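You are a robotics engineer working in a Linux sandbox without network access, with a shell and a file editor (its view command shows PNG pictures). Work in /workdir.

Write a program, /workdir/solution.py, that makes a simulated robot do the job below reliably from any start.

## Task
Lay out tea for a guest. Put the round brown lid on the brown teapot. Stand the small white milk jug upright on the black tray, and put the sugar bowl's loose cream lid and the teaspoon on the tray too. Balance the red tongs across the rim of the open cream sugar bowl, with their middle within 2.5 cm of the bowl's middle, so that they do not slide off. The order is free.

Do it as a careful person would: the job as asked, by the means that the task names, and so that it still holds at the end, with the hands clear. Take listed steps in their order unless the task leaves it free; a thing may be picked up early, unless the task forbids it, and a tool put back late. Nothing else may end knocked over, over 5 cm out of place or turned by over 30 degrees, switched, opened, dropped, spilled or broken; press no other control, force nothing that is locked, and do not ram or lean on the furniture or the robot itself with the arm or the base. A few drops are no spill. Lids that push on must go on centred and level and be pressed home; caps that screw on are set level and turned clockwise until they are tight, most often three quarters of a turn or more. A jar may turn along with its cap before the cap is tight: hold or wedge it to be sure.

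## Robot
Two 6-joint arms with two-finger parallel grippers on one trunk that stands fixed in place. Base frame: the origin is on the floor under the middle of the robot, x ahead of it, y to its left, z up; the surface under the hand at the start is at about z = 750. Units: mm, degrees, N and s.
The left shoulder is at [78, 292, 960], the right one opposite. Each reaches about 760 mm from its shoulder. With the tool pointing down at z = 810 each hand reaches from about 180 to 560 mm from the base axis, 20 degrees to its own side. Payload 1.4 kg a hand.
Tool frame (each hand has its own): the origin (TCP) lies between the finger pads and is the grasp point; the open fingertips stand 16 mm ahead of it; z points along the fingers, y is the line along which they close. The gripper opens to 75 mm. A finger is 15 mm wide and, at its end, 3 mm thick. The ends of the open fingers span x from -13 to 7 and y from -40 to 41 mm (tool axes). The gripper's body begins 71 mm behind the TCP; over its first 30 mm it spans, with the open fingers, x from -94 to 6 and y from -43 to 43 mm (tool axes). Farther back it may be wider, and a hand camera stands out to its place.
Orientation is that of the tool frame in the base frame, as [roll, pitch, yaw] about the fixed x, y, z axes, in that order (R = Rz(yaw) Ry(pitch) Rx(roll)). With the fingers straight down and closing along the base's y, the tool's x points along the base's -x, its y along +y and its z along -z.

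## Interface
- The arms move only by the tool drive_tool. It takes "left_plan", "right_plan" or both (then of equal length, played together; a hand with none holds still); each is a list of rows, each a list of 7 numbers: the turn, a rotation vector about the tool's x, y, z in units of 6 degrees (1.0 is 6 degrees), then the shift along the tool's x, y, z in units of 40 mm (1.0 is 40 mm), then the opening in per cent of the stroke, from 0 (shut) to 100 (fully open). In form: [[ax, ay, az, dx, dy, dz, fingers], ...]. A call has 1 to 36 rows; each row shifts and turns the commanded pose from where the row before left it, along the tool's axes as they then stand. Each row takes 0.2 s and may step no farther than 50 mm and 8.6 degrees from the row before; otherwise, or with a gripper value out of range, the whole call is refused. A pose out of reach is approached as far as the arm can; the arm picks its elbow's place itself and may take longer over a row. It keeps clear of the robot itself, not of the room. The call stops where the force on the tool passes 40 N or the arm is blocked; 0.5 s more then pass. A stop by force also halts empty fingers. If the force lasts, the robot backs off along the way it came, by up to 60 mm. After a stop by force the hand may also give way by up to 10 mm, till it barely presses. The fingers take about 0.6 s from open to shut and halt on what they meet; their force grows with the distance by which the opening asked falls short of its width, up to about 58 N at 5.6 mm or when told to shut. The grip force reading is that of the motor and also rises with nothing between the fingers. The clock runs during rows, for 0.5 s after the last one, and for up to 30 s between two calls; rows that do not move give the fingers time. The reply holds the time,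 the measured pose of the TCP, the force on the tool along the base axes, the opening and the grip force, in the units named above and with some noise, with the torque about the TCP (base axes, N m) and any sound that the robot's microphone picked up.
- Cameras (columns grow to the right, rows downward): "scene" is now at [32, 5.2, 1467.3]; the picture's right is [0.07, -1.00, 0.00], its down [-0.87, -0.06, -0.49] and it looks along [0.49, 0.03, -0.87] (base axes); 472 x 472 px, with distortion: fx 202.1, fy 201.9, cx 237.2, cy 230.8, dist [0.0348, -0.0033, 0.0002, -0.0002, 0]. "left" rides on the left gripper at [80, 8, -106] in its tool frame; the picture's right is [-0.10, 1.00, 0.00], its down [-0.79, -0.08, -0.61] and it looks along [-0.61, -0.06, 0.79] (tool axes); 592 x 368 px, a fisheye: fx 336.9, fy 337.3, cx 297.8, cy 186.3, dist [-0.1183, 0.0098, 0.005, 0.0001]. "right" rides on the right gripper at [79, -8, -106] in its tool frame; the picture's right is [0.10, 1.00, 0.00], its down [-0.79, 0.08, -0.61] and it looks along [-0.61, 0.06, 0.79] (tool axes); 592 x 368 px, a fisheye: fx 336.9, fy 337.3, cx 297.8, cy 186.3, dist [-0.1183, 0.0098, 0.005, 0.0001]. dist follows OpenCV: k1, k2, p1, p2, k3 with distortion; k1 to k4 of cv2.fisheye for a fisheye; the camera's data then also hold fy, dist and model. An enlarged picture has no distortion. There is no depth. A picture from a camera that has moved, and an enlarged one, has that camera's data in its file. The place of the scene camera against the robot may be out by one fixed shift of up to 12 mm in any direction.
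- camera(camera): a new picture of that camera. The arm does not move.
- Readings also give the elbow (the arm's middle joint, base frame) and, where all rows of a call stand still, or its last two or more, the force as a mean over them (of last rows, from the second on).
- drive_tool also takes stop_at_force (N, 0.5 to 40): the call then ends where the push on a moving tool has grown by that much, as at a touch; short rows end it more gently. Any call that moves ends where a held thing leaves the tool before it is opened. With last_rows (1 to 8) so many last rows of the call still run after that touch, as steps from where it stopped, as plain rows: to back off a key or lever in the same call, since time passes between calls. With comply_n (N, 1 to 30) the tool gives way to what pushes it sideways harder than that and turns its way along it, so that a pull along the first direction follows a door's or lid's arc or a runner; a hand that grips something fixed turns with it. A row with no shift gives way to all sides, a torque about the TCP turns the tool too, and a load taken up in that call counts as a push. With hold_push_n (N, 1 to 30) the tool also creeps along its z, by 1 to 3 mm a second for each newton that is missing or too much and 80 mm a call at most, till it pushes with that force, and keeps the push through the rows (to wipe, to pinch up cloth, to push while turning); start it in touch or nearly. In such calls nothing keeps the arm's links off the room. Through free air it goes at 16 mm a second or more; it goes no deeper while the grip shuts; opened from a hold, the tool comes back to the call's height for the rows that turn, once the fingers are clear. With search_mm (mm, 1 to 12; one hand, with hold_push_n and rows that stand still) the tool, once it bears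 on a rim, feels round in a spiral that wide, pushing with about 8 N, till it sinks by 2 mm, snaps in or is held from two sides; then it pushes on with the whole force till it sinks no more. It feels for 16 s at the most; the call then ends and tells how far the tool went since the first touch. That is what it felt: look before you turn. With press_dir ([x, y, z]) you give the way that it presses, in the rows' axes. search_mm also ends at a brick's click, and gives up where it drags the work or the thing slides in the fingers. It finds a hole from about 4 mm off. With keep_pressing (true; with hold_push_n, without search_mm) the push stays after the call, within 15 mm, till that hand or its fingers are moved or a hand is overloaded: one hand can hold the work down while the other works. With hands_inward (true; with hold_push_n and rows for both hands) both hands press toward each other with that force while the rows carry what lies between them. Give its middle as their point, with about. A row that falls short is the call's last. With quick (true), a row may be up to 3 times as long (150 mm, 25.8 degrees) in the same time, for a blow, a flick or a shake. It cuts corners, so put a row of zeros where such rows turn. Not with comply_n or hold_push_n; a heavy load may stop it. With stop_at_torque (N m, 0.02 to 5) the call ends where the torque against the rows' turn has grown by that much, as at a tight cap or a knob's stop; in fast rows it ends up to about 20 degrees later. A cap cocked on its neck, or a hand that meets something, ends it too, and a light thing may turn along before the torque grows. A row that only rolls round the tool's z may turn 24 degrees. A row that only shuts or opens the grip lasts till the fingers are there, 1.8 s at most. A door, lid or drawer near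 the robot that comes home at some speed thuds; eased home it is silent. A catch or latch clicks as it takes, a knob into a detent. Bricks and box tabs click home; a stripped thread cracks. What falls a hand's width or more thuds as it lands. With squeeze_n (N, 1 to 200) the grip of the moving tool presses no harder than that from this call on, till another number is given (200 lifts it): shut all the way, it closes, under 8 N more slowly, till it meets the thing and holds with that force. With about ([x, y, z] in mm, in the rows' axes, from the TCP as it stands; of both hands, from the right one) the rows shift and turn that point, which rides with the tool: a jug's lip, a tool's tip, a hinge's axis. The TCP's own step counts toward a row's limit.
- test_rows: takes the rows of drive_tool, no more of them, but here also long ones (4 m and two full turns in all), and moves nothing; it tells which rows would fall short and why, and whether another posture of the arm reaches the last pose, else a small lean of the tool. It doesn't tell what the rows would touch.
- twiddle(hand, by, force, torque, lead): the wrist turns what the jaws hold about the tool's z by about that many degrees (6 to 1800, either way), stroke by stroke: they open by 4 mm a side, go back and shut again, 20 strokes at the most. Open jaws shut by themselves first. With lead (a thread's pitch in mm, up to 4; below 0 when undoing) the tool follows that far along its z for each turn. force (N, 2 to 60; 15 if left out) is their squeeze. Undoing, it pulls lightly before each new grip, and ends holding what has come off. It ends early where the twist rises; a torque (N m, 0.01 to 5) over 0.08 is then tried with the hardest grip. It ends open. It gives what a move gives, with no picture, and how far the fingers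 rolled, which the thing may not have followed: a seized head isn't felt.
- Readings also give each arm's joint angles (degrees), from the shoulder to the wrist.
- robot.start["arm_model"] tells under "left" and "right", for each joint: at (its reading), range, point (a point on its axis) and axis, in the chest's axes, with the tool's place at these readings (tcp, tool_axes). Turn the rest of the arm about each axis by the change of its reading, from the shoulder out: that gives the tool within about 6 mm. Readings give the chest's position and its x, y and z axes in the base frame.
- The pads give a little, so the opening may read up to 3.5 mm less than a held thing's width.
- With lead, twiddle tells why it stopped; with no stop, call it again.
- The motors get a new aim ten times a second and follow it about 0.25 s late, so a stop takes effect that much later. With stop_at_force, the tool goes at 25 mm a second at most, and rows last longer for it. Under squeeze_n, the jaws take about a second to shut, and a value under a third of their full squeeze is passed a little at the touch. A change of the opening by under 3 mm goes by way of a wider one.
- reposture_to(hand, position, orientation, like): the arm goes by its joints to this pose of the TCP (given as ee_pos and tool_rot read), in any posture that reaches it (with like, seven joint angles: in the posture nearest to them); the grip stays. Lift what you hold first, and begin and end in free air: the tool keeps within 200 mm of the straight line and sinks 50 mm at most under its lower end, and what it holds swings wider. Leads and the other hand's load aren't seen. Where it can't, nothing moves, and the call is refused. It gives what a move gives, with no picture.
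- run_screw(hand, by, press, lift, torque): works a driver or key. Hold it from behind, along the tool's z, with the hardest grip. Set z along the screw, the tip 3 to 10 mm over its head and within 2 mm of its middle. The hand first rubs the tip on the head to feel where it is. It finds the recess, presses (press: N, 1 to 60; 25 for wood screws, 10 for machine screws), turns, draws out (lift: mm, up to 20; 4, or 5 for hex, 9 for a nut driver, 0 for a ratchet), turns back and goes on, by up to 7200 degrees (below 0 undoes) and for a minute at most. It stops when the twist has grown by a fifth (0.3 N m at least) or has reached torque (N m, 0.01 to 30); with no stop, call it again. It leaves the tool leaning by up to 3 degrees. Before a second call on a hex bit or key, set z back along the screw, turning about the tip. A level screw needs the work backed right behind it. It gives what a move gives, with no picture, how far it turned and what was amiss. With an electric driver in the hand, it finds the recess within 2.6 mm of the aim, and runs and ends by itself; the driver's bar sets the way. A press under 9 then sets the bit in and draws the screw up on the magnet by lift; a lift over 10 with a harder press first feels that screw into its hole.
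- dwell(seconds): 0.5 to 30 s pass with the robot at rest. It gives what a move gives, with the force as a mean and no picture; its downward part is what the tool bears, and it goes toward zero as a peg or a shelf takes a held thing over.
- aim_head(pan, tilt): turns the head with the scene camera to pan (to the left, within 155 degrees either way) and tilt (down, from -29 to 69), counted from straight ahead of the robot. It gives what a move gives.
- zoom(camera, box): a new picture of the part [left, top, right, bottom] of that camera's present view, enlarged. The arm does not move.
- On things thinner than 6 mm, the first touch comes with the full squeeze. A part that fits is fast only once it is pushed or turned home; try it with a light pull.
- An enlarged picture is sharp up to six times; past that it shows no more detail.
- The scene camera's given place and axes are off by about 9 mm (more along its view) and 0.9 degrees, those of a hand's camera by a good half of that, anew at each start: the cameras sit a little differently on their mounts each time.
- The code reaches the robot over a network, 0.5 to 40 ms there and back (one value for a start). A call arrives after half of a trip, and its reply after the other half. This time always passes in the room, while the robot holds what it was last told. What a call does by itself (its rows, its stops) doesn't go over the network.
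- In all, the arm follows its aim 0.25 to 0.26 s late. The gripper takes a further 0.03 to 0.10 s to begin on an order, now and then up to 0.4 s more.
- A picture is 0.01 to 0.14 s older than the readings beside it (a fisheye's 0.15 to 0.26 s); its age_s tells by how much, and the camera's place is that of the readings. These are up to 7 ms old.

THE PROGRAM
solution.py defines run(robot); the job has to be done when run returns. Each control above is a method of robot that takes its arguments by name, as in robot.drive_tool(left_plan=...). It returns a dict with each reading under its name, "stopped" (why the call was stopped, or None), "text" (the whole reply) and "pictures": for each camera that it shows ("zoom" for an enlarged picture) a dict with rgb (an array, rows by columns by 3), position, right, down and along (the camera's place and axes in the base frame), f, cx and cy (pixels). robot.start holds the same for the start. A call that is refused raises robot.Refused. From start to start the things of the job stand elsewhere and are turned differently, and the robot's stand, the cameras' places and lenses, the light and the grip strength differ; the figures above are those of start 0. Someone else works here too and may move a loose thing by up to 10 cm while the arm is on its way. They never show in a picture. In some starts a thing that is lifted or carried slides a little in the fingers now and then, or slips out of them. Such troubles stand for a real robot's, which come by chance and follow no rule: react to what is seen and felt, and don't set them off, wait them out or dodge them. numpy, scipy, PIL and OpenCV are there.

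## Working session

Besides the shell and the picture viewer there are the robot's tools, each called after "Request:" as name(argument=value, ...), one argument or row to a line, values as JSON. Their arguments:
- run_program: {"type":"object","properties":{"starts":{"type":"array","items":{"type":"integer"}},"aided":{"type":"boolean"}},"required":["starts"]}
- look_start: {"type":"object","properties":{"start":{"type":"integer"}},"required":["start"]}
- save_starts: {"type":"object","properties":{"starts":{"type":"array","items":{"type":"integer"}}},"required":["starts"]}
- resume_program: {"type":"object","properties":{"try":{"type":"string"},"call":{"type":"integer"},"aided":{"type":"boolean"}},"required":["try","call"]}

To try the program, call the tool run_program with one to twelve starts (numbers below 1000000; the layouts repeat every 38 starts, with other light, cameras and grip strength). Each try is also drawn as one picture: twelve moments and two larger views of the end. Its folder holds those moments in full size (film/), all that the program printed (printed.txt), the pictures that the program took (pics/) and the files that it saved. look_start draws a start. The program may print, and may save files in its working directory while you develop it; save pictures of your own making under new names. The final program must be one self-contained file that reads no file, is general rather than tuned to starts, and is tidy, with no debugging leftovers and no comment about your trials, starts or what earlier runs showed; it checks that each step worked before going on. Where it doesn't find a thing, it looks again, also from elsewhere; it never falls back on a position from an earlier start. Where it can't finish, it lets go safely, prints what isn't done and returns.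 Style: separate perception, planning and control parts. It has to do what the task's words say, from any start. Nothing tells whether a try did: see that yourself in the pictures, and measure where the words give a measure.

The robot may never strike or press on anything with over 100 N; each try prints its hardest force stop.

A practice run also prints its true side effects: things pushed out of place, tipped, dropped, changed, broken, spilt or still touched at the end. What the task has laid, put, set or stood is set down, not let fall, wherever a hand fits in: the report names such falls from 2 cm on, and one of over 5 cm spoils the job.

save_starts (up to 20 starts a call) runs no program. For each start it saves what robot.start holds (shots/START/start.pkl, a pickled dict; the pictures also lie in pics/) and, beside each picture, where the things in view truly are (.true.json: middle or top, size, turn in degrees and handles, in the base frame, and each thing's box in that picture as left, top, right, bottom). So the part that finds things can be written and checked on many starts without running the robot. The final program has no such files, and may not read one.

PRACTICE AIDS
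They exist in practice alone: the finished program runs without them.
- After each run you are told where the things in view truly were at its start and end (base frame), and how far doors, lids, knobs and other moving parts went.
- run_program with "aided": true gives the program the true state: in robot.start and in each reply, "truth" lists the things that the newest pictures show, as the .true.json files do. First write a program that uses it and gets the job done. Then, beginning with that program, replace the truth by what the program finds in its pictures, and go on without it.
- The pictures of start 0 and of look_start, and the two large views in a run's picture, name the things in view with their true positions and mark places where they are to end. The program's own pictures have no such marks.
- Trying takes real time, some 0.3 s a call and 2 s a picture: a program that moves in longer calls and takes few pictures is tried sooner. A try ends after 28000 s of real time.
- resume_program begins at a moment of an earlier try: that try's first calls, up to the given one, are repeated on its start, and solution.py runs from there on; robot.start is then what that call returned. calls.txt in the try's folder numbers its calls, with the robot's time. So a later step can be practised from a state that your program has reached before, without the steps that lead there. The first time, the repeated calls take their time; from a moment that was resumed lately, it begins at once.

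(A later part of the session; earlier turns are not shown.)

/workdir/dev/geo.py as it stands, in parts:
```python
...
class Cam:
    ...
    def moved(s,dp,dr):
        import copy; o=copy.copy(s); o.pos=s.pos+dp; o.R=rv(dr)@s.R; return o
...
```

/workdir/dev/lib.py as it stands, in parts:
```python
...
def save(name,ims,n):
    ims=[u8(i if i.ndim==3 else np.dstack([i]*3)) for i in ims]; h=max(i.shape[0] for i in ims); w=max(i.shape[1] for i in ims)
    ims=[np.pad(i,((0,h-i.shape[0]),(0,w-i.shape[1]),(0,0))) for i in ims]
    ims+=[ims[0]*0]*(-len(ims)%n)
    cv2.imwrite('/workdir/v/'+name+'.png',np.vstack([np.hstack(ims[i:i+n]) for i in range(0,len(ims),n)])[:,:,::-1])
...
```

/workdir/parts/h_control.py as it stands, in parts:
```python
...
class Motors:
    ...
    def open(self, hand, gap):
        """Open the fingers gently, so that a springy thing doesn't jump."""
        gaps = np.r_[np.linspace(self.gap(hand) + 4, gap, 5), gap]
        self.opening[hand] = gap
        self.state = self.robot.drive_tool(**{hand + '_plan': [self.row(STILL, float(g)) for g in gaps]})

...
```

View /workdir/runs/062_start1054/pics/316_right.png

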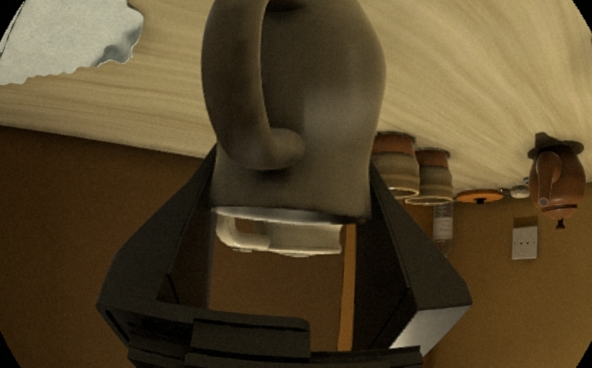

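View /workdir/runs/062_start1054/pics/381_right.png

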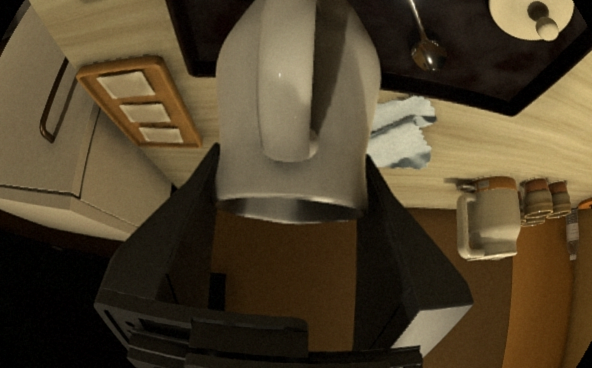

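View /workdir/runs/062_start1054/pics/308_right.png

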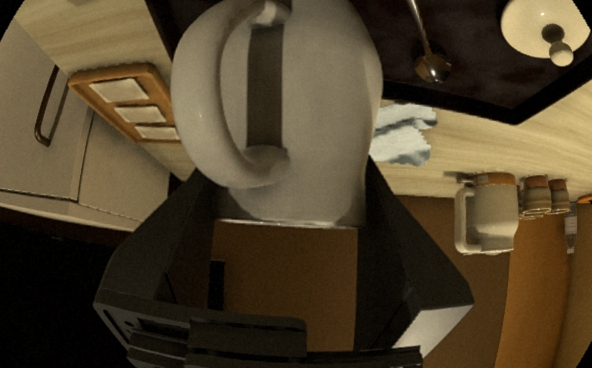

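View /workdir/runs/062_start1054/pics/305_right.png

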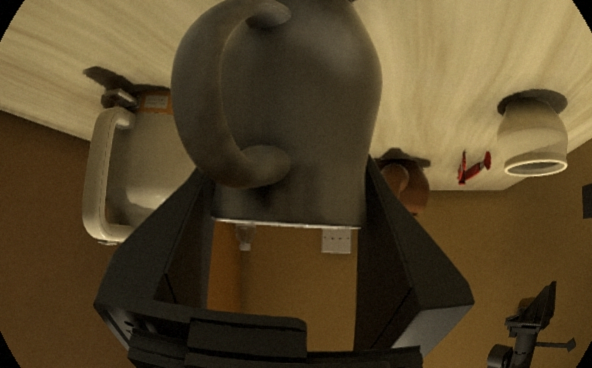

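Request:
run_program(
  starts=[1062,1063,1064,1065,1066,1067,1068,1069,1070,1071,1072,1073],
)

```text
start 1062: the program ran to its end; ended at 365 s after 368 calls; force stops 0; side effects: none; picture: runs/063_start1062/film.png
truly, at the start (base frame, mm): teapot lid middle [548.0, 226.0, 770.0], turned -8.0 degrees; teapot middle [596.0, 405.0, 797.0], turned -94.0 degrees; milk jug middle [600.0, 53.0, 800.0], turned -132.0 degrees; tea tray top [476.0, -190.0, 755.0], turned 90.0 degrees; sugar bowl lid middle [689.0, 197.0, 768.0], turned 155.0 degrees; teaspoon middle [324.0, 56.0, 757.0], turned -75.0 degrees; tongs middle [403.0, 445.0, 765.0], turned -90.0 degrees; sugar bowl middle [409.0, 242.0, 782.0], turned -130.0 degrees; leather tray middle [476.0, -190.0, 761.0], turned 90.0 degrees; top desk drawer middle [509.0, 130.0, 613.0], slid to 0.0 (shut 0.0, open 360.0)
truly, at the end (base frame, mm): teapot lid middle [595.0, 403.0, 854.0], turned 51.0 degrees; teapot middle [596.0, 405.0, 797.0], turned -94.0 degrees; milk jug middle [501.0, -266.0, 805.0], turned -170.0 degrees; tea tray top [476.0, -190.0, 755.0], turned 90.0 degrees; sugar bowl lid middle [446.0, -107.0, 773.0], turned 140.0 degrees; teaspoon middle [500.0, -183.0, 762.0], turned -144.0 degrees; tongs middle [409.0, 238.0, 824.0], turned 170.0 degrees; sugar bowl middle [409.0, 242.0, 782.0], turned -130.0 degrees; tea bag middle [597.0, -460.0, 760.0]
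truly, parts that move: top desk drawer slides from 0 (shut) to 360 (open) mm: 0 at the start, 0 to 0 on the way, 0 at the end; kettle lid turns from 0 (shut) to 80 (open) degrees: 0 at the start, 0 to 0 on the way, 0 at the end; kettle switch turns from 0 (shut) to 14 (open) degrees: 0 at the start, 0 to 0 on the way, 0 at the end; kettle lid button slides from 0 (shut) to 3 (open) mm: -0 at the start, -0 to -0 on the way, -0 at the end; earbud case lid turns from 0 (shut) to 100 (open) degrees: -0 at the start, -0 to -0 on the way, -0 at the end; middle desk drawer slides from 0 (shut) to 360 (open) mm: 0 at the start, 0 to 0 on the way, 0 at the end; desk light switch rocker turns from -7 (shut) to 7 (open) degrees: 7 at the start, 7 to 7 on the way, 7 at the end
Tea is laid out.

start 1063: the program ran to its end; ended at 423 s after 434 calls; force stops 0; side effects: none; picture: runs/063_start1063/film.png
truly, at the start (base frame, mm): teapot lid middle [538.0, 165.0, 770.0], turned 165.0 degrees; teapot middle [591.0, 364.0, 797.0], turned -61.0 degrees; milk jug middle [558.0, -60.0, 800.0], turned 0.0 degrees; tea tray top [353.0, -233.0, 755.0], turned -84.0 degrees; sugar bowl lid middle [524.0, 50.0, 768.0], turned 59.0 degrees; teaspoon middle [369.0, -9.0, 757.0], turned -170.0 degrees; tongs middle [448.0, 353.0, 765.0], turned -90.0 degrees; sugar bowl middle [354.0, 96.0, 782.0], turned 67.0 degrees; leather tray middle [353.0, -233.0, 761.0], turned -84.0 degrees; top desk drawer middle [459.0, 80.0, 613.0], slid to 0.0 (shut 0.0, open 360.0)
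truly, at the end (base frame, mm): teapot lid middle [586.0, 431.0, 854.0], turned -152.0 degrees; teapot middle [586.0, 432.0, 797.0], turned -62.0 degrees; milk jug middle [381.0, -314.0, 805.0], turned -9.0 degrees; tea tray top [353.0, -233.0, 755.0], turned -84.0 degrees; sugar bowl lid middle [327.0, -158.0, 773.0], turned 8.0 degrees; teaspoon middle [354.0, -252.0, 762.0], turned -172.0 degrees; tongs middle [345.0, 94.0, 824.0], turned 146.0 degrees; sugar bowl middle [354.0, 96.0, 782.0], turned 67.0 degrees; leather tray middle [353.0, -233.0, 761.0], turned -84.0 degrees; tea bag middle [547.0, -510.0, 760.0]
truly, parts that move: top desk drawer slides from 0 (shut) to 360 (open) mm: 0 at the start, 0 to 0 on the way, 0 at the end; kettle lid turns from 0 (shut) to 80 (open) degrees: 0 at the start, 0 to 0 on the way, 0 at the end; kettle switch turns from 0 (shut) to 14 (open) degrees: 0 at the start, 0 to 0 on the way, 0 at the end; desk light switch rocker turns from -7 (shut) to 7 (open) degrees: 7 at the start, 7 to 7 on the way, 7 at the end; kettle lid button slides from 0 (shut) to 3 (open) mm: -0 at the start, -0 to -0 on the way, -0 at the end; earbud case lid turns from 0 (shut) to 100 (open) degrees: -0 at the start, -0 to -0 on the way, -0 at the end; middle desk drawer slides from 0 (shut) to 360 (open) mm: 0 at the start, 0 to 0 on the way, 0 at the end
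Moving the teapot lid: the teapot is not where it was.
Tea is laid out.

start 1064: the program ran to its end; ended at 361 s after 361 calls; force stops 0; side effects: none; picture: runs/063_start1064/film.png
truly, at the start (base frame, mm): teapot lid middle [564.0, 174.0, 770.0], turned 173.0 degrees; teapot middle [627.0, 350.0, 797.0], turned 0.0 degrees; milk jug middle [515.0, 46.0, 800.0], turned 75.0 degrees; tea tray top [372.0, -278.0, 755.0], turned -1.0 degrees; sugar bowl lid middle [650.0, 69.0, 768.0], turned -95.0 degrees; teaspoon middle [332.0, -50.0, 757.0], turned 14.0 degrees; tongs middle [341.0, 410.0, 765.0], turned -90.0 degrees; sugar bowl middle [426.0, 232.0, 782.0], turned 124.0 degrees; leather tray middle [372.0, -278.0, 761.0], turned -1.0 degrees; top desk drawer middle [459.0, 80.0, 613.0], slid to 0.0 (shut 0.0, open 360.0); mobile phone middle [613.0, 579.0, 755.0], turned -84.0 degrees
truly, at the end (base frame, mm): teapot lid middle [629.0, 351.0, 854.0], turned 143.0 degrees; teapot middle [627.0, 350.0, 797.0], turned 0.0 degrees; milk jug middle [457.0, -226.0, 805.0], turned 27.0 degrees; tea tray top [372.0, -278.0, 755.0], turned -1.0 degrees; sugar bowl lid middle [335.0, -241.0, 773.0], turned -117.0 degrees; teaspoon middle [400.0, -308.0, 762.0], turned -3.0 degrees; tongs middle [420.0, 227.0, 824.0], turned 170.0 degrees; sugar bowl middle [426.0, 232.0, 782.0], turned 125.0 degrees; leather tray middle [372.0, -278.0, 761.0], turned -1.0 degrees; tea bag middle [547.0, -510.0, 760.0]
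truly, parts that move: top desk drawer slides from 0 (shut) to 360 (open) mm: 0 at the start, 0 to 0 on the way, 0 at the end; kettle lid turns from 0 (shut) to 80 (open) degrees: 0 at the start, 0 to 0 on the way, 0 at the end; kettle switch turns from 0 (shut) to 14 (open) degrees: 0 at the start, 0 to 0 on the way, 0 at the end; desk light switch rocker turns from -7 (shut) to 7 (open) degrees: 7 at the start, 7 to 7 on the way, 7 at the end; kettle lid button slides from 0 (shut) to 3 (open) mm: -0 at the start, -0 to -0 on the way, -0 at the end; earbud case lid turns from 0 (shut) to 100 (open) degrees: -0 at the start, -0 to -0 on the way, -0 at the end; middle desk drawer slides from 0 (shut) to 360 (open) mm: 0 at the start, 0 to 0 on the way, 0 at the end
Tea is laid out.

start 1065: the program ran to its end; ended at 356 s after 366 calls; force stops 0; side effects: none; picture: runs/063_start1065/film.png
truly, at the start (base frame, mm): teapot lid middle [594.0, 215.0, 770.0], turned 63.0 degrees; teapot middle [636.0, 390.0, 797.0], turned -94.0 degrees; milk jug middle [571.0, -52.0, 800.0], turned 175.0 degrees; tea tray top [410.0, -270.0, 755.0], turned -90.0 degrees; sugar bowl lid middle [530.0, 67.0, 768.0], turned -153.0 degrees; teaspoon middle [325.0, -16.0, 757.0], turned -54.0 degrees; tongs middle [451.0, 282.0, 765.0], turned -90.0 degrees; sugar bowl middle [295.0, 130.0, 782.0], turned 0.0 degrees; leather tray middle [410.0, -270.0, 761.0], turned -90.0 degrees; mobile phone middle [613.0, 579.0, 755.0], turned -84.0 degrees
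truly, at the end (base frame, mm): teapot lid middle [636.0, 387.0, 854.0], turned 80.0 degrees; teapot middle [636.0, 390.0, 797.0], turned -94.0 degrees; milk jug middle [434.0, -354.0, 805.0], turned -175.0 degrees; tea tray top [410.0, -270.0, 755.0], turned -90.0 degrees; sugar bowl lid middle [374.0, -194.0, 773.0], turned 176.0 degrees; teaspoon middle [426.0, -272.0, 762.0], turned -154.0 degrees; tongs middle [299.0, 133.0, 824.0], turned -46.0 degrees; sugar bowl middle [295.0, 130.0, 782.0], turned 0.0 degrees; leather tray middle [410.0, -270.0, 761.0], turned -90.0 degrees; tea bag middle [547.0, -510.0, 760.0]
truly, parts that move: kettle lid turns from 0 (shut) to 80 (open) degrees: 0 at the start, 0 to 0 on the way, 0 at the end; top desk drawer slides from 0 (shut) to 360 (open) mm: 0 at the start, 0 to 0 on the way, 0 at the end; kettle switch turns from 0 (shut) to 14 (open) degrees: 0 at the start, 0 to 0 on the way, 0 at the end; kettle lid button slides from 0 (shut) to 3 (open) mm: -0 at the start, -0 to -0 on the way, -0 at the end; desk light switch rocker turns from -7 (shut) to 7 (open) degrees: 7 at the start, 7 to 7 on the way, 7 at the end; earbud case lid turns from 0 (shut) to 100 (open) degrees: -0 at the start, -0 to -0 on the way, -0 at the end; middle desk drawer slides from 0 (shut) to 360 (open) mm: 0 at the start, 0 to 0 on the way, 0 at the end
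Tea is laid out.

start 1066: the program ran to its end; ended at 378 s after 381 calls; force stops 0; side effects: none; picture: runs/063_start1066/film.png
truly, at the start (base frame, mm): teapot lid middle [569.0, 174.0, 770.0], turned 92.0 degrees; teapot middle [537.0, 357.0, 797.0], turned -48.0 degrees; milk jug middle [558.0, -60.0, 800.0], turned 0.0 degrees; tea tray top [410.0, -270.0, 755.0], turned -90.0 degrees; sugar bowl lid middle [576.0, 59.0, 768.0], turned -18.0 degrees; teaspoon middle [377.0, -30.0, 757.0], turned 147.0 degrees; tongs middle [325.0, 305.0, 765.0], turned -90.0 degrees; sugar bowl middle [364.0, 96.0, 782.0], turned 119.0 degrees; leather tray middle [410.0, -270.0, 761.0], turned -90.0 degrees; top desk drawer middle [459.0, 80.0, 613.0], slid to 0.0 (shut 0.0, open 360.0)
truly, at the end (base frame, mm): teapot lid middle [540.0, 357.0, 854.0], turned 112.0 degrees; teapot middle [537.0, 357.0, 797.0], turned -48.0 degrees; milk jug middle [452.0, -360.0, 805.0], turned -36.0 degrees; tea tray top [410.0, -270.0, 755.0], turned -90.0 degrees; sugar bowl lid middle [380.0, -191.0, 773.0], turned -50.0 degrees; teaspoon middle [428.0, -269.0, 762.0], turned -156.0 degrees; tongs middle [367.0, 99.0, 824.0], turned -34.0 degrees; sugar bowl middle [364.0, 96.0, 782.0], turned 119.0 degrees; leather tray middle [410.0, -270.0, 761.0], turned -90.0 degrees; tea bag middle [547.0, -510.0, 760.0]
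truly, parts that move: top desk drawer slides from 0 (shut) to 360 (open) mm: 0 at the start, 0 to 0 on the way, 0 at the end; kettle lid turns from 0 (shut) to 80 (open) degrees: 0 at the start, 0 to 0 on the way, 0 at the end; kettle switch turns from 0 (shut) to 14 (open) degrees: 0 at the start, 0 to 0 on the way, 0 at the end; desk light switch rocker turns from -7 (shut) to 7 (open) degrees: 7 at the start, 7 to 7 on the way, 7 at the end; kettle lid button slides from 0 (shut) to 3 (open) mm: -0 at the start, -0 to -0 on the way, -0 at the end; earbud case lid turns from 0 (shut) to 100 (open) degrees: -0 at the start, -0 to -0 on the way, -0 at the end; middle desk drawer slides from 0 (shut) to 360 (open) mm: 0 at the start, 0 to 0 on the way, 0 at the end
Moving the tongs: the hand camera does not find the tongs.
Tea is laid out.

start 1067: the program ran to its end; ended at 363 s after 376 calls; force stops 0; side effects: none; picture: runs/063_start1067/film.png
truly, at the start (base frame, mm): teapot lid middle [552.0, 225.0, 770.0], turned 73.0 degrees; teapot middle [679.0, 453.0, 797.0], turned 180.0 degrees; milk jug middle [558.0, -60.0, 800.0], turned 0.0 degrees; tea tray top [410.0, -270.0, 755.0], turned -90.0 degrees; sugar bowl lid middle [567.0, 121.0, 768.0], turned 11.0 degrees; teaspoon middle [400.0, 59.0, 757.0], turned -12.0 degrees; tongs middle [346.0, 349.0, 765.0], turned -90.0 degrees; sugar bowl middle [429.0, 190.0, 782.0], turned 102.0 degrees; leather tray middle [410.0, -270.0, 761.0], turned -90.0 degrees; top desk drawer middle [459.0, 80.0, 613.0], slid to 0.0 (shut 0.0, open 360.0)
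truly, at the end (base frame, mm): teapot lid middle [677.0, 454.0, 854.0], turned 135.0 degrees; teapot middle [679.0, 453.0, 797.0], turned 180.0 degrees; milk jug middle [430.0, -348.0, 805.0], turned -14.0 degrees; tea tray top [410.0, -270.0, 755.0], turned -90.0 degrees; sugar bowl lid middle [375.0, -189.0, 773.0], turned -57.0 degrees; teaspoon middle [430.0, -268.0, 762.0], turned 27.0 degrees; tongs middle [424.0, 185.0, 824.0], turned 164.0 degrees; sugar bowl middle [429.0, 190.0, 782.0], turned 102.0 degrees; leather tray middle [410.0, -270.0, 761.0], turned -90.0 degrees; tea bag middle [547.0, -510.0, 760.0]
truly, parts that move: top desk drawer slides from 0 (shut) to 360 (open) mm: 0 at the start, 0 to 0 on the way, 0 at the end; kettle lid turns from 0 (shut) to 80 (open) degrees: 0 at the start, 0 to 0 on the way, 0 at the end; kettle switch turns from 0 (shut) to 14 (open) degrees: 0 at the start, 0 to 0 on the way, 0 at the end; desk light switch rocker turns from -7 (shut) to 7 (open) degrees: 7 at the start, 7 to 7 on the way, 7 at the end; kettle lid button slides from 0 (shut) to 3 (open) mm: -0 at the start, -0 to -0 on the way, -0 at the end; earbud case lid turns from 0 (shut) to 100 (open) degrees: -0 at the start, -0 to -0 on the way, -0 at the end; middle desk drawer slides from 0 (shut) to 360 (open) mm: 0 at the start, 0 to 0 on the way, 0 at the end
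Tea is laid out.

start 1068: the program ran to its end; ended at 375 s after 388 calls; force stops 0; side effects: none; picture: runs/063_start1068/film.png
truly, at the start (base frame, mm): teapot lid middle [543.0, 207.0, 770.0], turned -59.0 degrees; teapot middle [584.0, 436.0, 797.0], turned -60.0 degrees; milk jug middle [558.0, -10.0, 800.0], turned 0.0 degrees; tea tray top [377.0, -231.0, 755.0], turned -92.0 degrees; sugar bowl lid middle [579.0, 92.0, 768.0], turned -21.0 degrees; teaspoon middle [397.0, 38.0, 757.0], turned 168.0 degrees; tongs middle [384.0, 453.0, 765.0], turned -90.0 degrees; sugar bowl middle [327.0, 227.0, 782.0], turned -96.0 degrees; leather tray middle [377.0, -231.0, 761.0], turned -92.0 degrees
truly, at the end (base frame, mm): teapot lid middle [586.0, 434.0, 854.0], turned -36.0 degrees; teapot middle [584.0, 436.0, 797.0], turned -60.0 degrees; milk jug middle [393.0, -309.0, 805.0], turned -13.0 degrees; tea tray top [377.0, -231.0, 755.0], turned -92.0 degrees; sugar bowl lid middle [340.0, -147.0, 773.0], turned -57.0 degrees; teaspoon middle [380.0, -227.0, 762.0], turned -167.0 degrees; tongs middle [321.0, 222.0, 824.0], turned 166.0 degrees; sugar bowl middle [327.0, 227.0, 782.0], turned -95.0 degrees; leather tray middle [377.0, -231.0, 761.0], turned -92.0 degrees; tea bag middle [547.0, -460.0, 760.0]
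truly, parts that move: kettle lid turns from 0 (shut) to 80 (open) degrees: 0 at the start, 0 to 0 on the way, 0 at the end; top desk drawer slides from 0 (shut) to 360 (open) mm: 0 at the start, 0 to 0 on the way, 0 at the end; kettle switch turns from 0 (shut) to 14 (open) degrees: 0 at the start, 0 to 0 on the way, 0 at the end; desk light switch rocker turns from -7 (shut) to 7 (open) degrees: 7 at the start, 7 to 7 on the way, 7 at the end; kettle lid button slides from 0 (shut) to 3 (open) mm: -0 at the start, -0 to -0 on the way, -0 at the end; earbud case lid turns from 0 (shut) to 100 (open) degrees: -0 at the start, -0 to -0 on the way, -0 at the end; middle desk drawer slides from 0 (shut) to 360 (open) mm: 0 at the start, 0 to 0 on the way, 0 at the end
Moving the tongs: the hand camera does not find the tongs.
Tea is laid out.

start 1069: the program ran to its end; ended at 384 s after 392 calls; force stops 0; side effects: none; picture: runs/063_start1069/film.png
truly, at the start (base frame, mm): teapot lid middle [541.0, 201.0, 770.0], turned 142.0 degrees; teapot middle [666.0, 440.0, 797.0], turned 172.0 degrees; milk jug middle [499.0, -25.0, 800.0], turned -100.0 degrees; tea tray top [410.0, -270.0, 755.0], turned -90.0 degrees; sugar bowl lid middle [624.0, 41.0, 768.0], turned -13.0 degrees; teaspoon middle [295.0, -35.0, 757.0], turned -133.0 degrees; tongs middle [389.0, 434.0, 765.0], turned -90.0 degrees; sugar bowl middle [337.0, 131.0, 782.0], turned 69.0 degrees; leather tray middle [410.0, -270.0, 761.0], turned -90.0 degrees; top desk drawer middle [459.0, 80.0, 613.0], slid to 0.0 (shut 0.0, open 360.0)
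truly, at the end (base frame, mm): teapot lid middle [662.0, 439.0, 854.0], turned 168.0 degrees; teapot middle [666.0, 440.0, 797.0], turned 172.0 degrees; milk jug middle [411.0, -344.0, 805.0], turned 169.0 degrees; tea tray top [410.0, -270.0, 755.0], turned -90.0 degrees; sugar bowl lid middle [397.0, -172.0, 773.0], turned -34.0 degrees; teaspoon middle [406.0, -249.0, 762.0], turned -173.0 degrees; tongs middle [330.0, 129.0, 824.0], turned 149.0 degrees; sugar bowl middle [337.0, 131.0, 782.0], turned 69.0 degrees; leather tray middle [410.0, -270.0, 761.0], turned -90.0 degrees; tea bag middle [547.0, -510.0, 760.0]
truly, parts that move: top desk drawer slides from 0 (shut) to 360 (open) mm: 0 at the start, 0 to 0 on the way, 0 at the end; kettle lid turns from 0 (shut) to 80 (open) degrees: 0 at the start, 0 to 0 on the way, 0 at the end; kettle switch turns from 0 (shut) to 14 (open) degrees: 0 at the start, 0 to 0 on the way, 0 at the end; desk light switch rocker turns from -7 (shut) to 7 (open) degrees: 7 at the start, 7 to 7 on the way, 7 at the end; kettle lid button slides from 0 (shut) to 3 (open) mm: -0 at the start, -0 to -0 on the way, -0 at the end; earbud case lid turns from 0 (shut) to 100 (open) degrees: -0 at the start, -0 to -0 on the way, -0 at the end; middle desk drawer slides from 0 (shut) to 360 (open) mm: 0 at the start, 0 to 0 on the way, 0 at the end
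Moving the milk jug: the hand camera does not find the milk jug.
Tea is laid out.

start 1070: the program ran to its end; ended at 375 s after 376 calls; force stops 0; side effects: none; picture: runs/063_start1070/film.png
truly, at the start (base frame, mm): teapot lid middle [548.0, 118.0, 770.0], turned 101.0 degrees; teapot middle [603.0, 380.0, 797.0], turned -94.0 degrees; milk jug middle [558.0, -60.0, 800.0], turned 0.0 degrees; tea tray top [340.0, -292.0, 755.0], turned 94.0 degrees; sugar bowl lid middle [661.0, 59.0, 768.0], turned -21.0 degrees; teaspoon middle [451.0, 78.0, 757.0], turned -68.0 degrees; tongs middle [471.0, 301.0, 765.0], turned -90.0 degrees; sugar bowl middle [313.0, 125.0, 782.0], turned 150.0 degrees; leather tray middle [340.0, -292.0, 761.0], turned 94.0 degrees; top desk drawer middle [459.0, 80.0, 613.0], slid to 0.0 (shut 0.0, open 360.0)
truly, at the end (base frame, mm): teapot lid middle [602.0, 378.0, 854.0], turned 130.0 degrees; teapot middle [603.0, 380.0, 797.0], turned -94.0 degrees; milk jug middle [378.0, -374.0, 805.0], turned -29.0 degrees; tea tray top [340.0, -292.0, 755.0], turned 94.0 degrees; sugar bowl lid middle [315.0, -206.0, 773.0], turned -62.0 degrees; teaspoon middle [343.0, -293.0, 762.0], turned -147.0 degrees; tongs middle [317.0, 128.0, 824.0], turned -35.0 degrees; sugar bowl middle [313.0, 125.0, 782.0], turned 150.0 degrees; leather tray middle [340.0, -292.0, 761.0], turned 94.0 degrees; tea bag middle [547.0, -510.0, 760.0]
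truly, parts that move: top desk drawer slides from 0 (shut) to 360 (open) mm: 0 at the start, 0 to 0 on the way, 0 at the end; kettle lid turns from 0 (shut) to 80 (open) degrees: 0 at the start, 0 to 0 on the way, 0 at the end; kettle switch turns from 0 (shut) to 14 (open) degrees: 0 at the start, 0 to 0 on the way, 0 at the end; desk light switch rocker turns from -7 (shut) to 7 (open) degrees: 7 at the start, 7 to 7 on the way, 7 at the end; kettle lid button slides from 0 (shut) to 3 (open) mm: -0 at the start, -0 to -0 on the way, -0 at the end; earbud case lid turns from 0 (shut) to 100 (open) degrees: -0 at the start, -0 to -0 on the way, -0 at the end; middle desk drawer slides from 0 (shut) to 360 (open) mm: 0 at the start, 0 to 0 on the way, 0 at the end
Tea is laid out.

start 1071: the program ran to its end; ended at 346 s after 353 calls; force stops 0; side effects: none; picture: runs/063_start1071/film.png
truly, at the start (base frame, mm): teapot lid middle [502.0, 160.0, 770.0], turned -60.0 degrees; teapot middle [590.0, 328.0, 797.0], turned -176.0 degrees; milk jug middle [586.0, -112.0, 800.0], turned 93.0 degrees; tea tray top [350.0, -253.0, 755.0], turned -82.0 degrees; sugar bowl lid middle [623.0, 120.0, 768.0], turned 124.0 degrees; teaspoon middle [314.0, -35.0, 757.0], turned -2.0 degrees; tongs middle [343.0, 251.0, 765.0], turned -90.0 degrees; sugar bowl middle [292.0, 64.0, 782.0], turned 113.0 degrees; leather tray middle [350.0, -253.0, 761.0], turned -82.0 degrees; top desk drawer middle [459.0, 30.0, 613.0], slid to 0.0 (shut 0.0, open 360.0); mobile phone middle [613.0, 529.0, 755.0], turned -84.0 degrees
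truly, at the end (base frame, mm): teapot lid middle [589.0, 327.0, 854.0], turned -39.0 degrees; teapot middle [590.0, 328.0, 797.0], turned -176.0 degrees; milk jug middle [385.0, -333.0, 805.0], turned -4.0 degrees; tea tray top [350.0, -253.0, 755.0], turned -82.0 degrees; sugar bowl lid middle [316.0, -173.0, 773.0], turned 80.0 degrees; teaspoon middle [350.0, -254.0, 762.0], turned 10.0 degrees; tongs middle [296.0, 65.0, 824.0], turned -57.0 degrees; sugar bowl middle [292.0, 64.0, 782.0], turned 113.0 degrees; leather tray middle [350.0, -253.0, 761.0], turned -82.0 degrees; tea bag middle [547.0, -560.0, 760.0]
truly, parts that move: top desk drawer slides from 0 (shut) to 360 (open) mm: 0 at the start, 0 to 0 on the way, 0 at the end; kettle lid button slides from 0 (shut) to 3 (open) mm: -0 at the start, -0 to -0 on the way, -0 at the end; kettle lid turns from 0 (shut) to 80 (open) degrees: 0 at the start, 0 to 0 on the way, 0 at the end; kettle switch turns from 0 (shut) to 14 (open) degrees: 0 at the start, 0 to 0 on the way, 0 at the end; desk light switch rocker turns from -7 (shut) to 7 (open) degrees: 7 at the start, 7 to 7 on the way, 7 at the end; earbud case lid turns from 0 (shut) to 100 (open) degrees: -0 at the start, -0 to -0 on the way, -0 at the end; middle desk drawer slides from 0 (shut) to 360 (open) mm: 0 at the start, 0 to 0 on the way, 0 at the end
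Tea is laid out.

start 1072: the program ran to its end; ended at 396 s after 411 calls; force stops 0; side effects: none; picture: runs/063_start1072/film.png
truly, at the start (base frame, mm): teapot lid middle [510.0, 230.0, 770.0], turned -90.0 degrees; teapot middle [577.0, 383.0, 797.0], turned -8.0 degrees; milk jug middle [524.0, -26.0, 800.0], turned 137.0 degrees; tea tray top [410.0, -270.0, 755.0], turned -90.0 degrees; sugar bowl lid middle [563.0, 126.0, 768.0], turned 35.0 degrees; teaspoon middle [310.0, 97.0, 757.0], turned -8.0 degrees; tongs middle [354.0, 441.0, 765.0], turned -90.0 degrees; sugar bowl middle [311.0, 226.0, 782.0], turned 149.0 degrees; leather tray middle [410.0, -270.0, 761.0], turned -90.0 degrees; top desk drawer middle [459.0, 80.0, 613.0], slid to 0.0 (shut 0.0, open 360.0)
truly, at the end (base frame, mm): teapot lid middle [579.0, 383.0, 854.0], turned -53.0 degrees; teapot middle [577.0, 383.0, 797.0], turned -8.0 degrees; milk jug middle [417.0, -341.0, 805.0], turned 152.0 degrees; tea tray top [410.0, -270.0, 755.0], turned -90.0 degrees; sugar bowl lid middle [369.0, -183.0, 773.0], turned -4.0 degrees; teaspoon middle [409.0, -272.0, 762.0], turned 0.0 degrees; tongs middle [310.0, 221.0, 824.0], turned 165.0 degrees; sugar bowl middle [311.0, 226.0, 782.0], turned 149.0 degrees; leather tray middle [410.0, -270.0, 761.0], turned -90.0 degrees; tea bag middle [547.0, -510.0, 760.0]
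truly, parts that move: top desk drawer slides from 0 (shut) to 360 (open) mm: 0 at the start, 0 to 0 on the way, 0 at the end; kettle lid turns from 0 (shut) to 80 (open) degrees: 0 at the start, 0 to 0 on the way, 0 at the end; kettle switch turns from 0 (shut) to 14 (open) degrees: 0 at the start, 0 to 0 on the way, 0 at the end; desk light switch rocker turns from -7 (shut) to 7 (open) degrees: 7 at the start, 7 to 7 on the way, 7 at the end; kettle lid button slides from 0 (shut) to 3 (open) mm: -0 at the start, -0 to -0 on the way, -0 at the end; earbud case lid turns from 0 (shut) to 100 (open) degrees: -0 at the start, -0 to -0 on the way, -0 at the end; middle desk drawer slides from 0 (shut) to 360 (open) mm: 0 at the start, 0 to 0 on the way, 0 at the end
Moving the teaspoon: the fingers have lost their hold.
Tea is laid out.

start 1073: the program ran to its end; ended at 407 s after 405 calls; force stops 0; side effects: none; picture: runs/063_start1073/film.png
truly, at the start (base frame, mm): teapot lid middle [540.0, 182.0, 770.0], turned -170.0 degrees; teapot middle [491.0, 370.0, 797.0], turned 79.0 degrees; milk jug middle [520.0, -45.0, 800.0], turned 0.0 degrees; tea tray top [360.0, -270.0, 755.0], turned -90.0 degrees; sugar bowl lid middle [533.0, 70.0, 768.0], turned 97.0 degrees; teaspoon middle [263.0, -32.0, 757.0], turned -24.0 degrees; tongs middle [357.0, 326.0, 765.0], turned -90.0 degrees; sugar bowl middle [345.0, 115.0, 782.0], turned 41.0 degrees; leather tray middle [360.0, -270.0, 761.0], turned -90.0 degrees; top desk drawer middle [409.0, 80.0, 613.0], slid to 0.0 (shut 0.0, open 360.0); stoneware cup middle [718.0, 187.0, 785.0], turned 111.0 degrees; stoneware cup middle [719.0, 275.0, 785.0], turned 44.0 degrees
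truly, at the end (base frame, mm): teapot lid middle [492.0, 374.0, 854.0], turned -147.0 degrees; teapot middle [491.0, 370.0, 797.0], turned 79.0 degrees; milk jug middle [378.0, -356.0, 805.0], turned -21.0 degrees; tea tray top [360.0, -270.0, 755.0], turned -90.0 degrees; sugar bowl lid middle [321.0, -190.0, 773.0], turned 71.0 degrees; teaspoon middle [361.0, -270.0, 762.0], turned -174.0 degrees; tongs middle [340.0, 111.0, 824.0], turned 149.0 degrees; sugar bowl middle [345.0, 115.0, 782.0], turned 41.0 degrees; leather tray middle [360.0, -270.0, 761.0], turned -90.0 degrees; tea bag middle [497.0, -510.0, 760.0]; tea bag middle [560.0, -508.0, 760.0]; bamboo dish middle [560.0, -508.0, 757.0], turned -89.0 degrees; mobile phone middle [563.0, 579.0, 755.0], turned -84.0 degrees
truly, parts that move: top desk drawer slides from 0 (shut) to 360 (open) mm: 0 at the start, 0 to 0 on the way, 0 at the end; kettle lid turns from 0 (shut) to 80 (open) degrees: 0 at the start, 0 to 0 on the way, 0 at the end; kettle switch turns from 0 (shut) to 14 (open) degrees: 0 at the start, 0 to 0 on the way, 0 at the end; desk light switch rocker turns from -7 (shut) to 7 (open) degrees: 7 at the start, 7 to 7 on the way, 7 at the end; kettle lid button slides from 0 (shut) to 3 (open) mm: -0 at the start, -0 to -0 on the way, -0 at the end; earbud case lid turns from 0 (shut) to 100 (open) degrees: -0 at the start, -0 to -0 on the way, -0 at the end; middle desk drawer slides from 0 (shut) to 360 (open) mm: 0 at the start, 0 to 0 on the way, 0 at the end
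Moving the teaspoon: the fingers have lost their hold.
Tea is laid out.
```

```bash
cd /workdir; python3 - <<'E'
import glob, os, numpy as np
from PIL import Image
rows=[]
for run in ['062_start1056','063_start1066','063_start1068','062_start1059','063_start1069']:
    sc=sorted(glob.glob(f'runs/{run}/pics/*_scene.png'))
    print(run,[os.path.basename(s) for s in sc])
    ims=[Image.open(s).convert('RGB').crop((90,130,360,300)) for s in sc if not os.path.basename(s).startswith('000')][1:8]
    row=Image.new('RGB',(270*7,170))
    for i,im in enumerate(ims): row.paste(im,(270*i,0))
    rows.append(row)
out=Image.new('RGB',(270*7,170*len(rows)))
for i,r in enumerate(rows): out.paste(r,(0,170*i))
out.save('v/moved.png')
E
```

```text
062_start1056 ['000_scene.png', '003_scene.png', '037_scene.png', '119_scene.png', '189_scene.png', '256_scene.png', '322_scene.png', '347_scene.png', '409_scene.png']
063_start1066 ['000_scene.png', '003_scene.png', '037_scene.png', '117_scene.png', '190_scene.png', '259_scene.png', '323_scene.png', '348_scene.png', '409_scene.png']
063_start1068 ['000_scene.png', '003_scene.png', '037_scene.png', '113_scene.png', '186_scene.png', '257_scene.png', '326_scene.png', '352_scene.png', '415_scene.png']
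062_start1059 ['000_scene.png', '003_scene.png', '037_scene.png', '135_scene.png', '164_scene.png', '236_scene.png', '313_scene.png', '381_scene.png', '448_scene.png']
063_start1069 ['000_scene.png', '003_scene.png', '037_scene.png', '136_scene.png', '205_scene.png', '272_scene.png', '292_scene.png', '356_scene.png', '419_scene.png']
```

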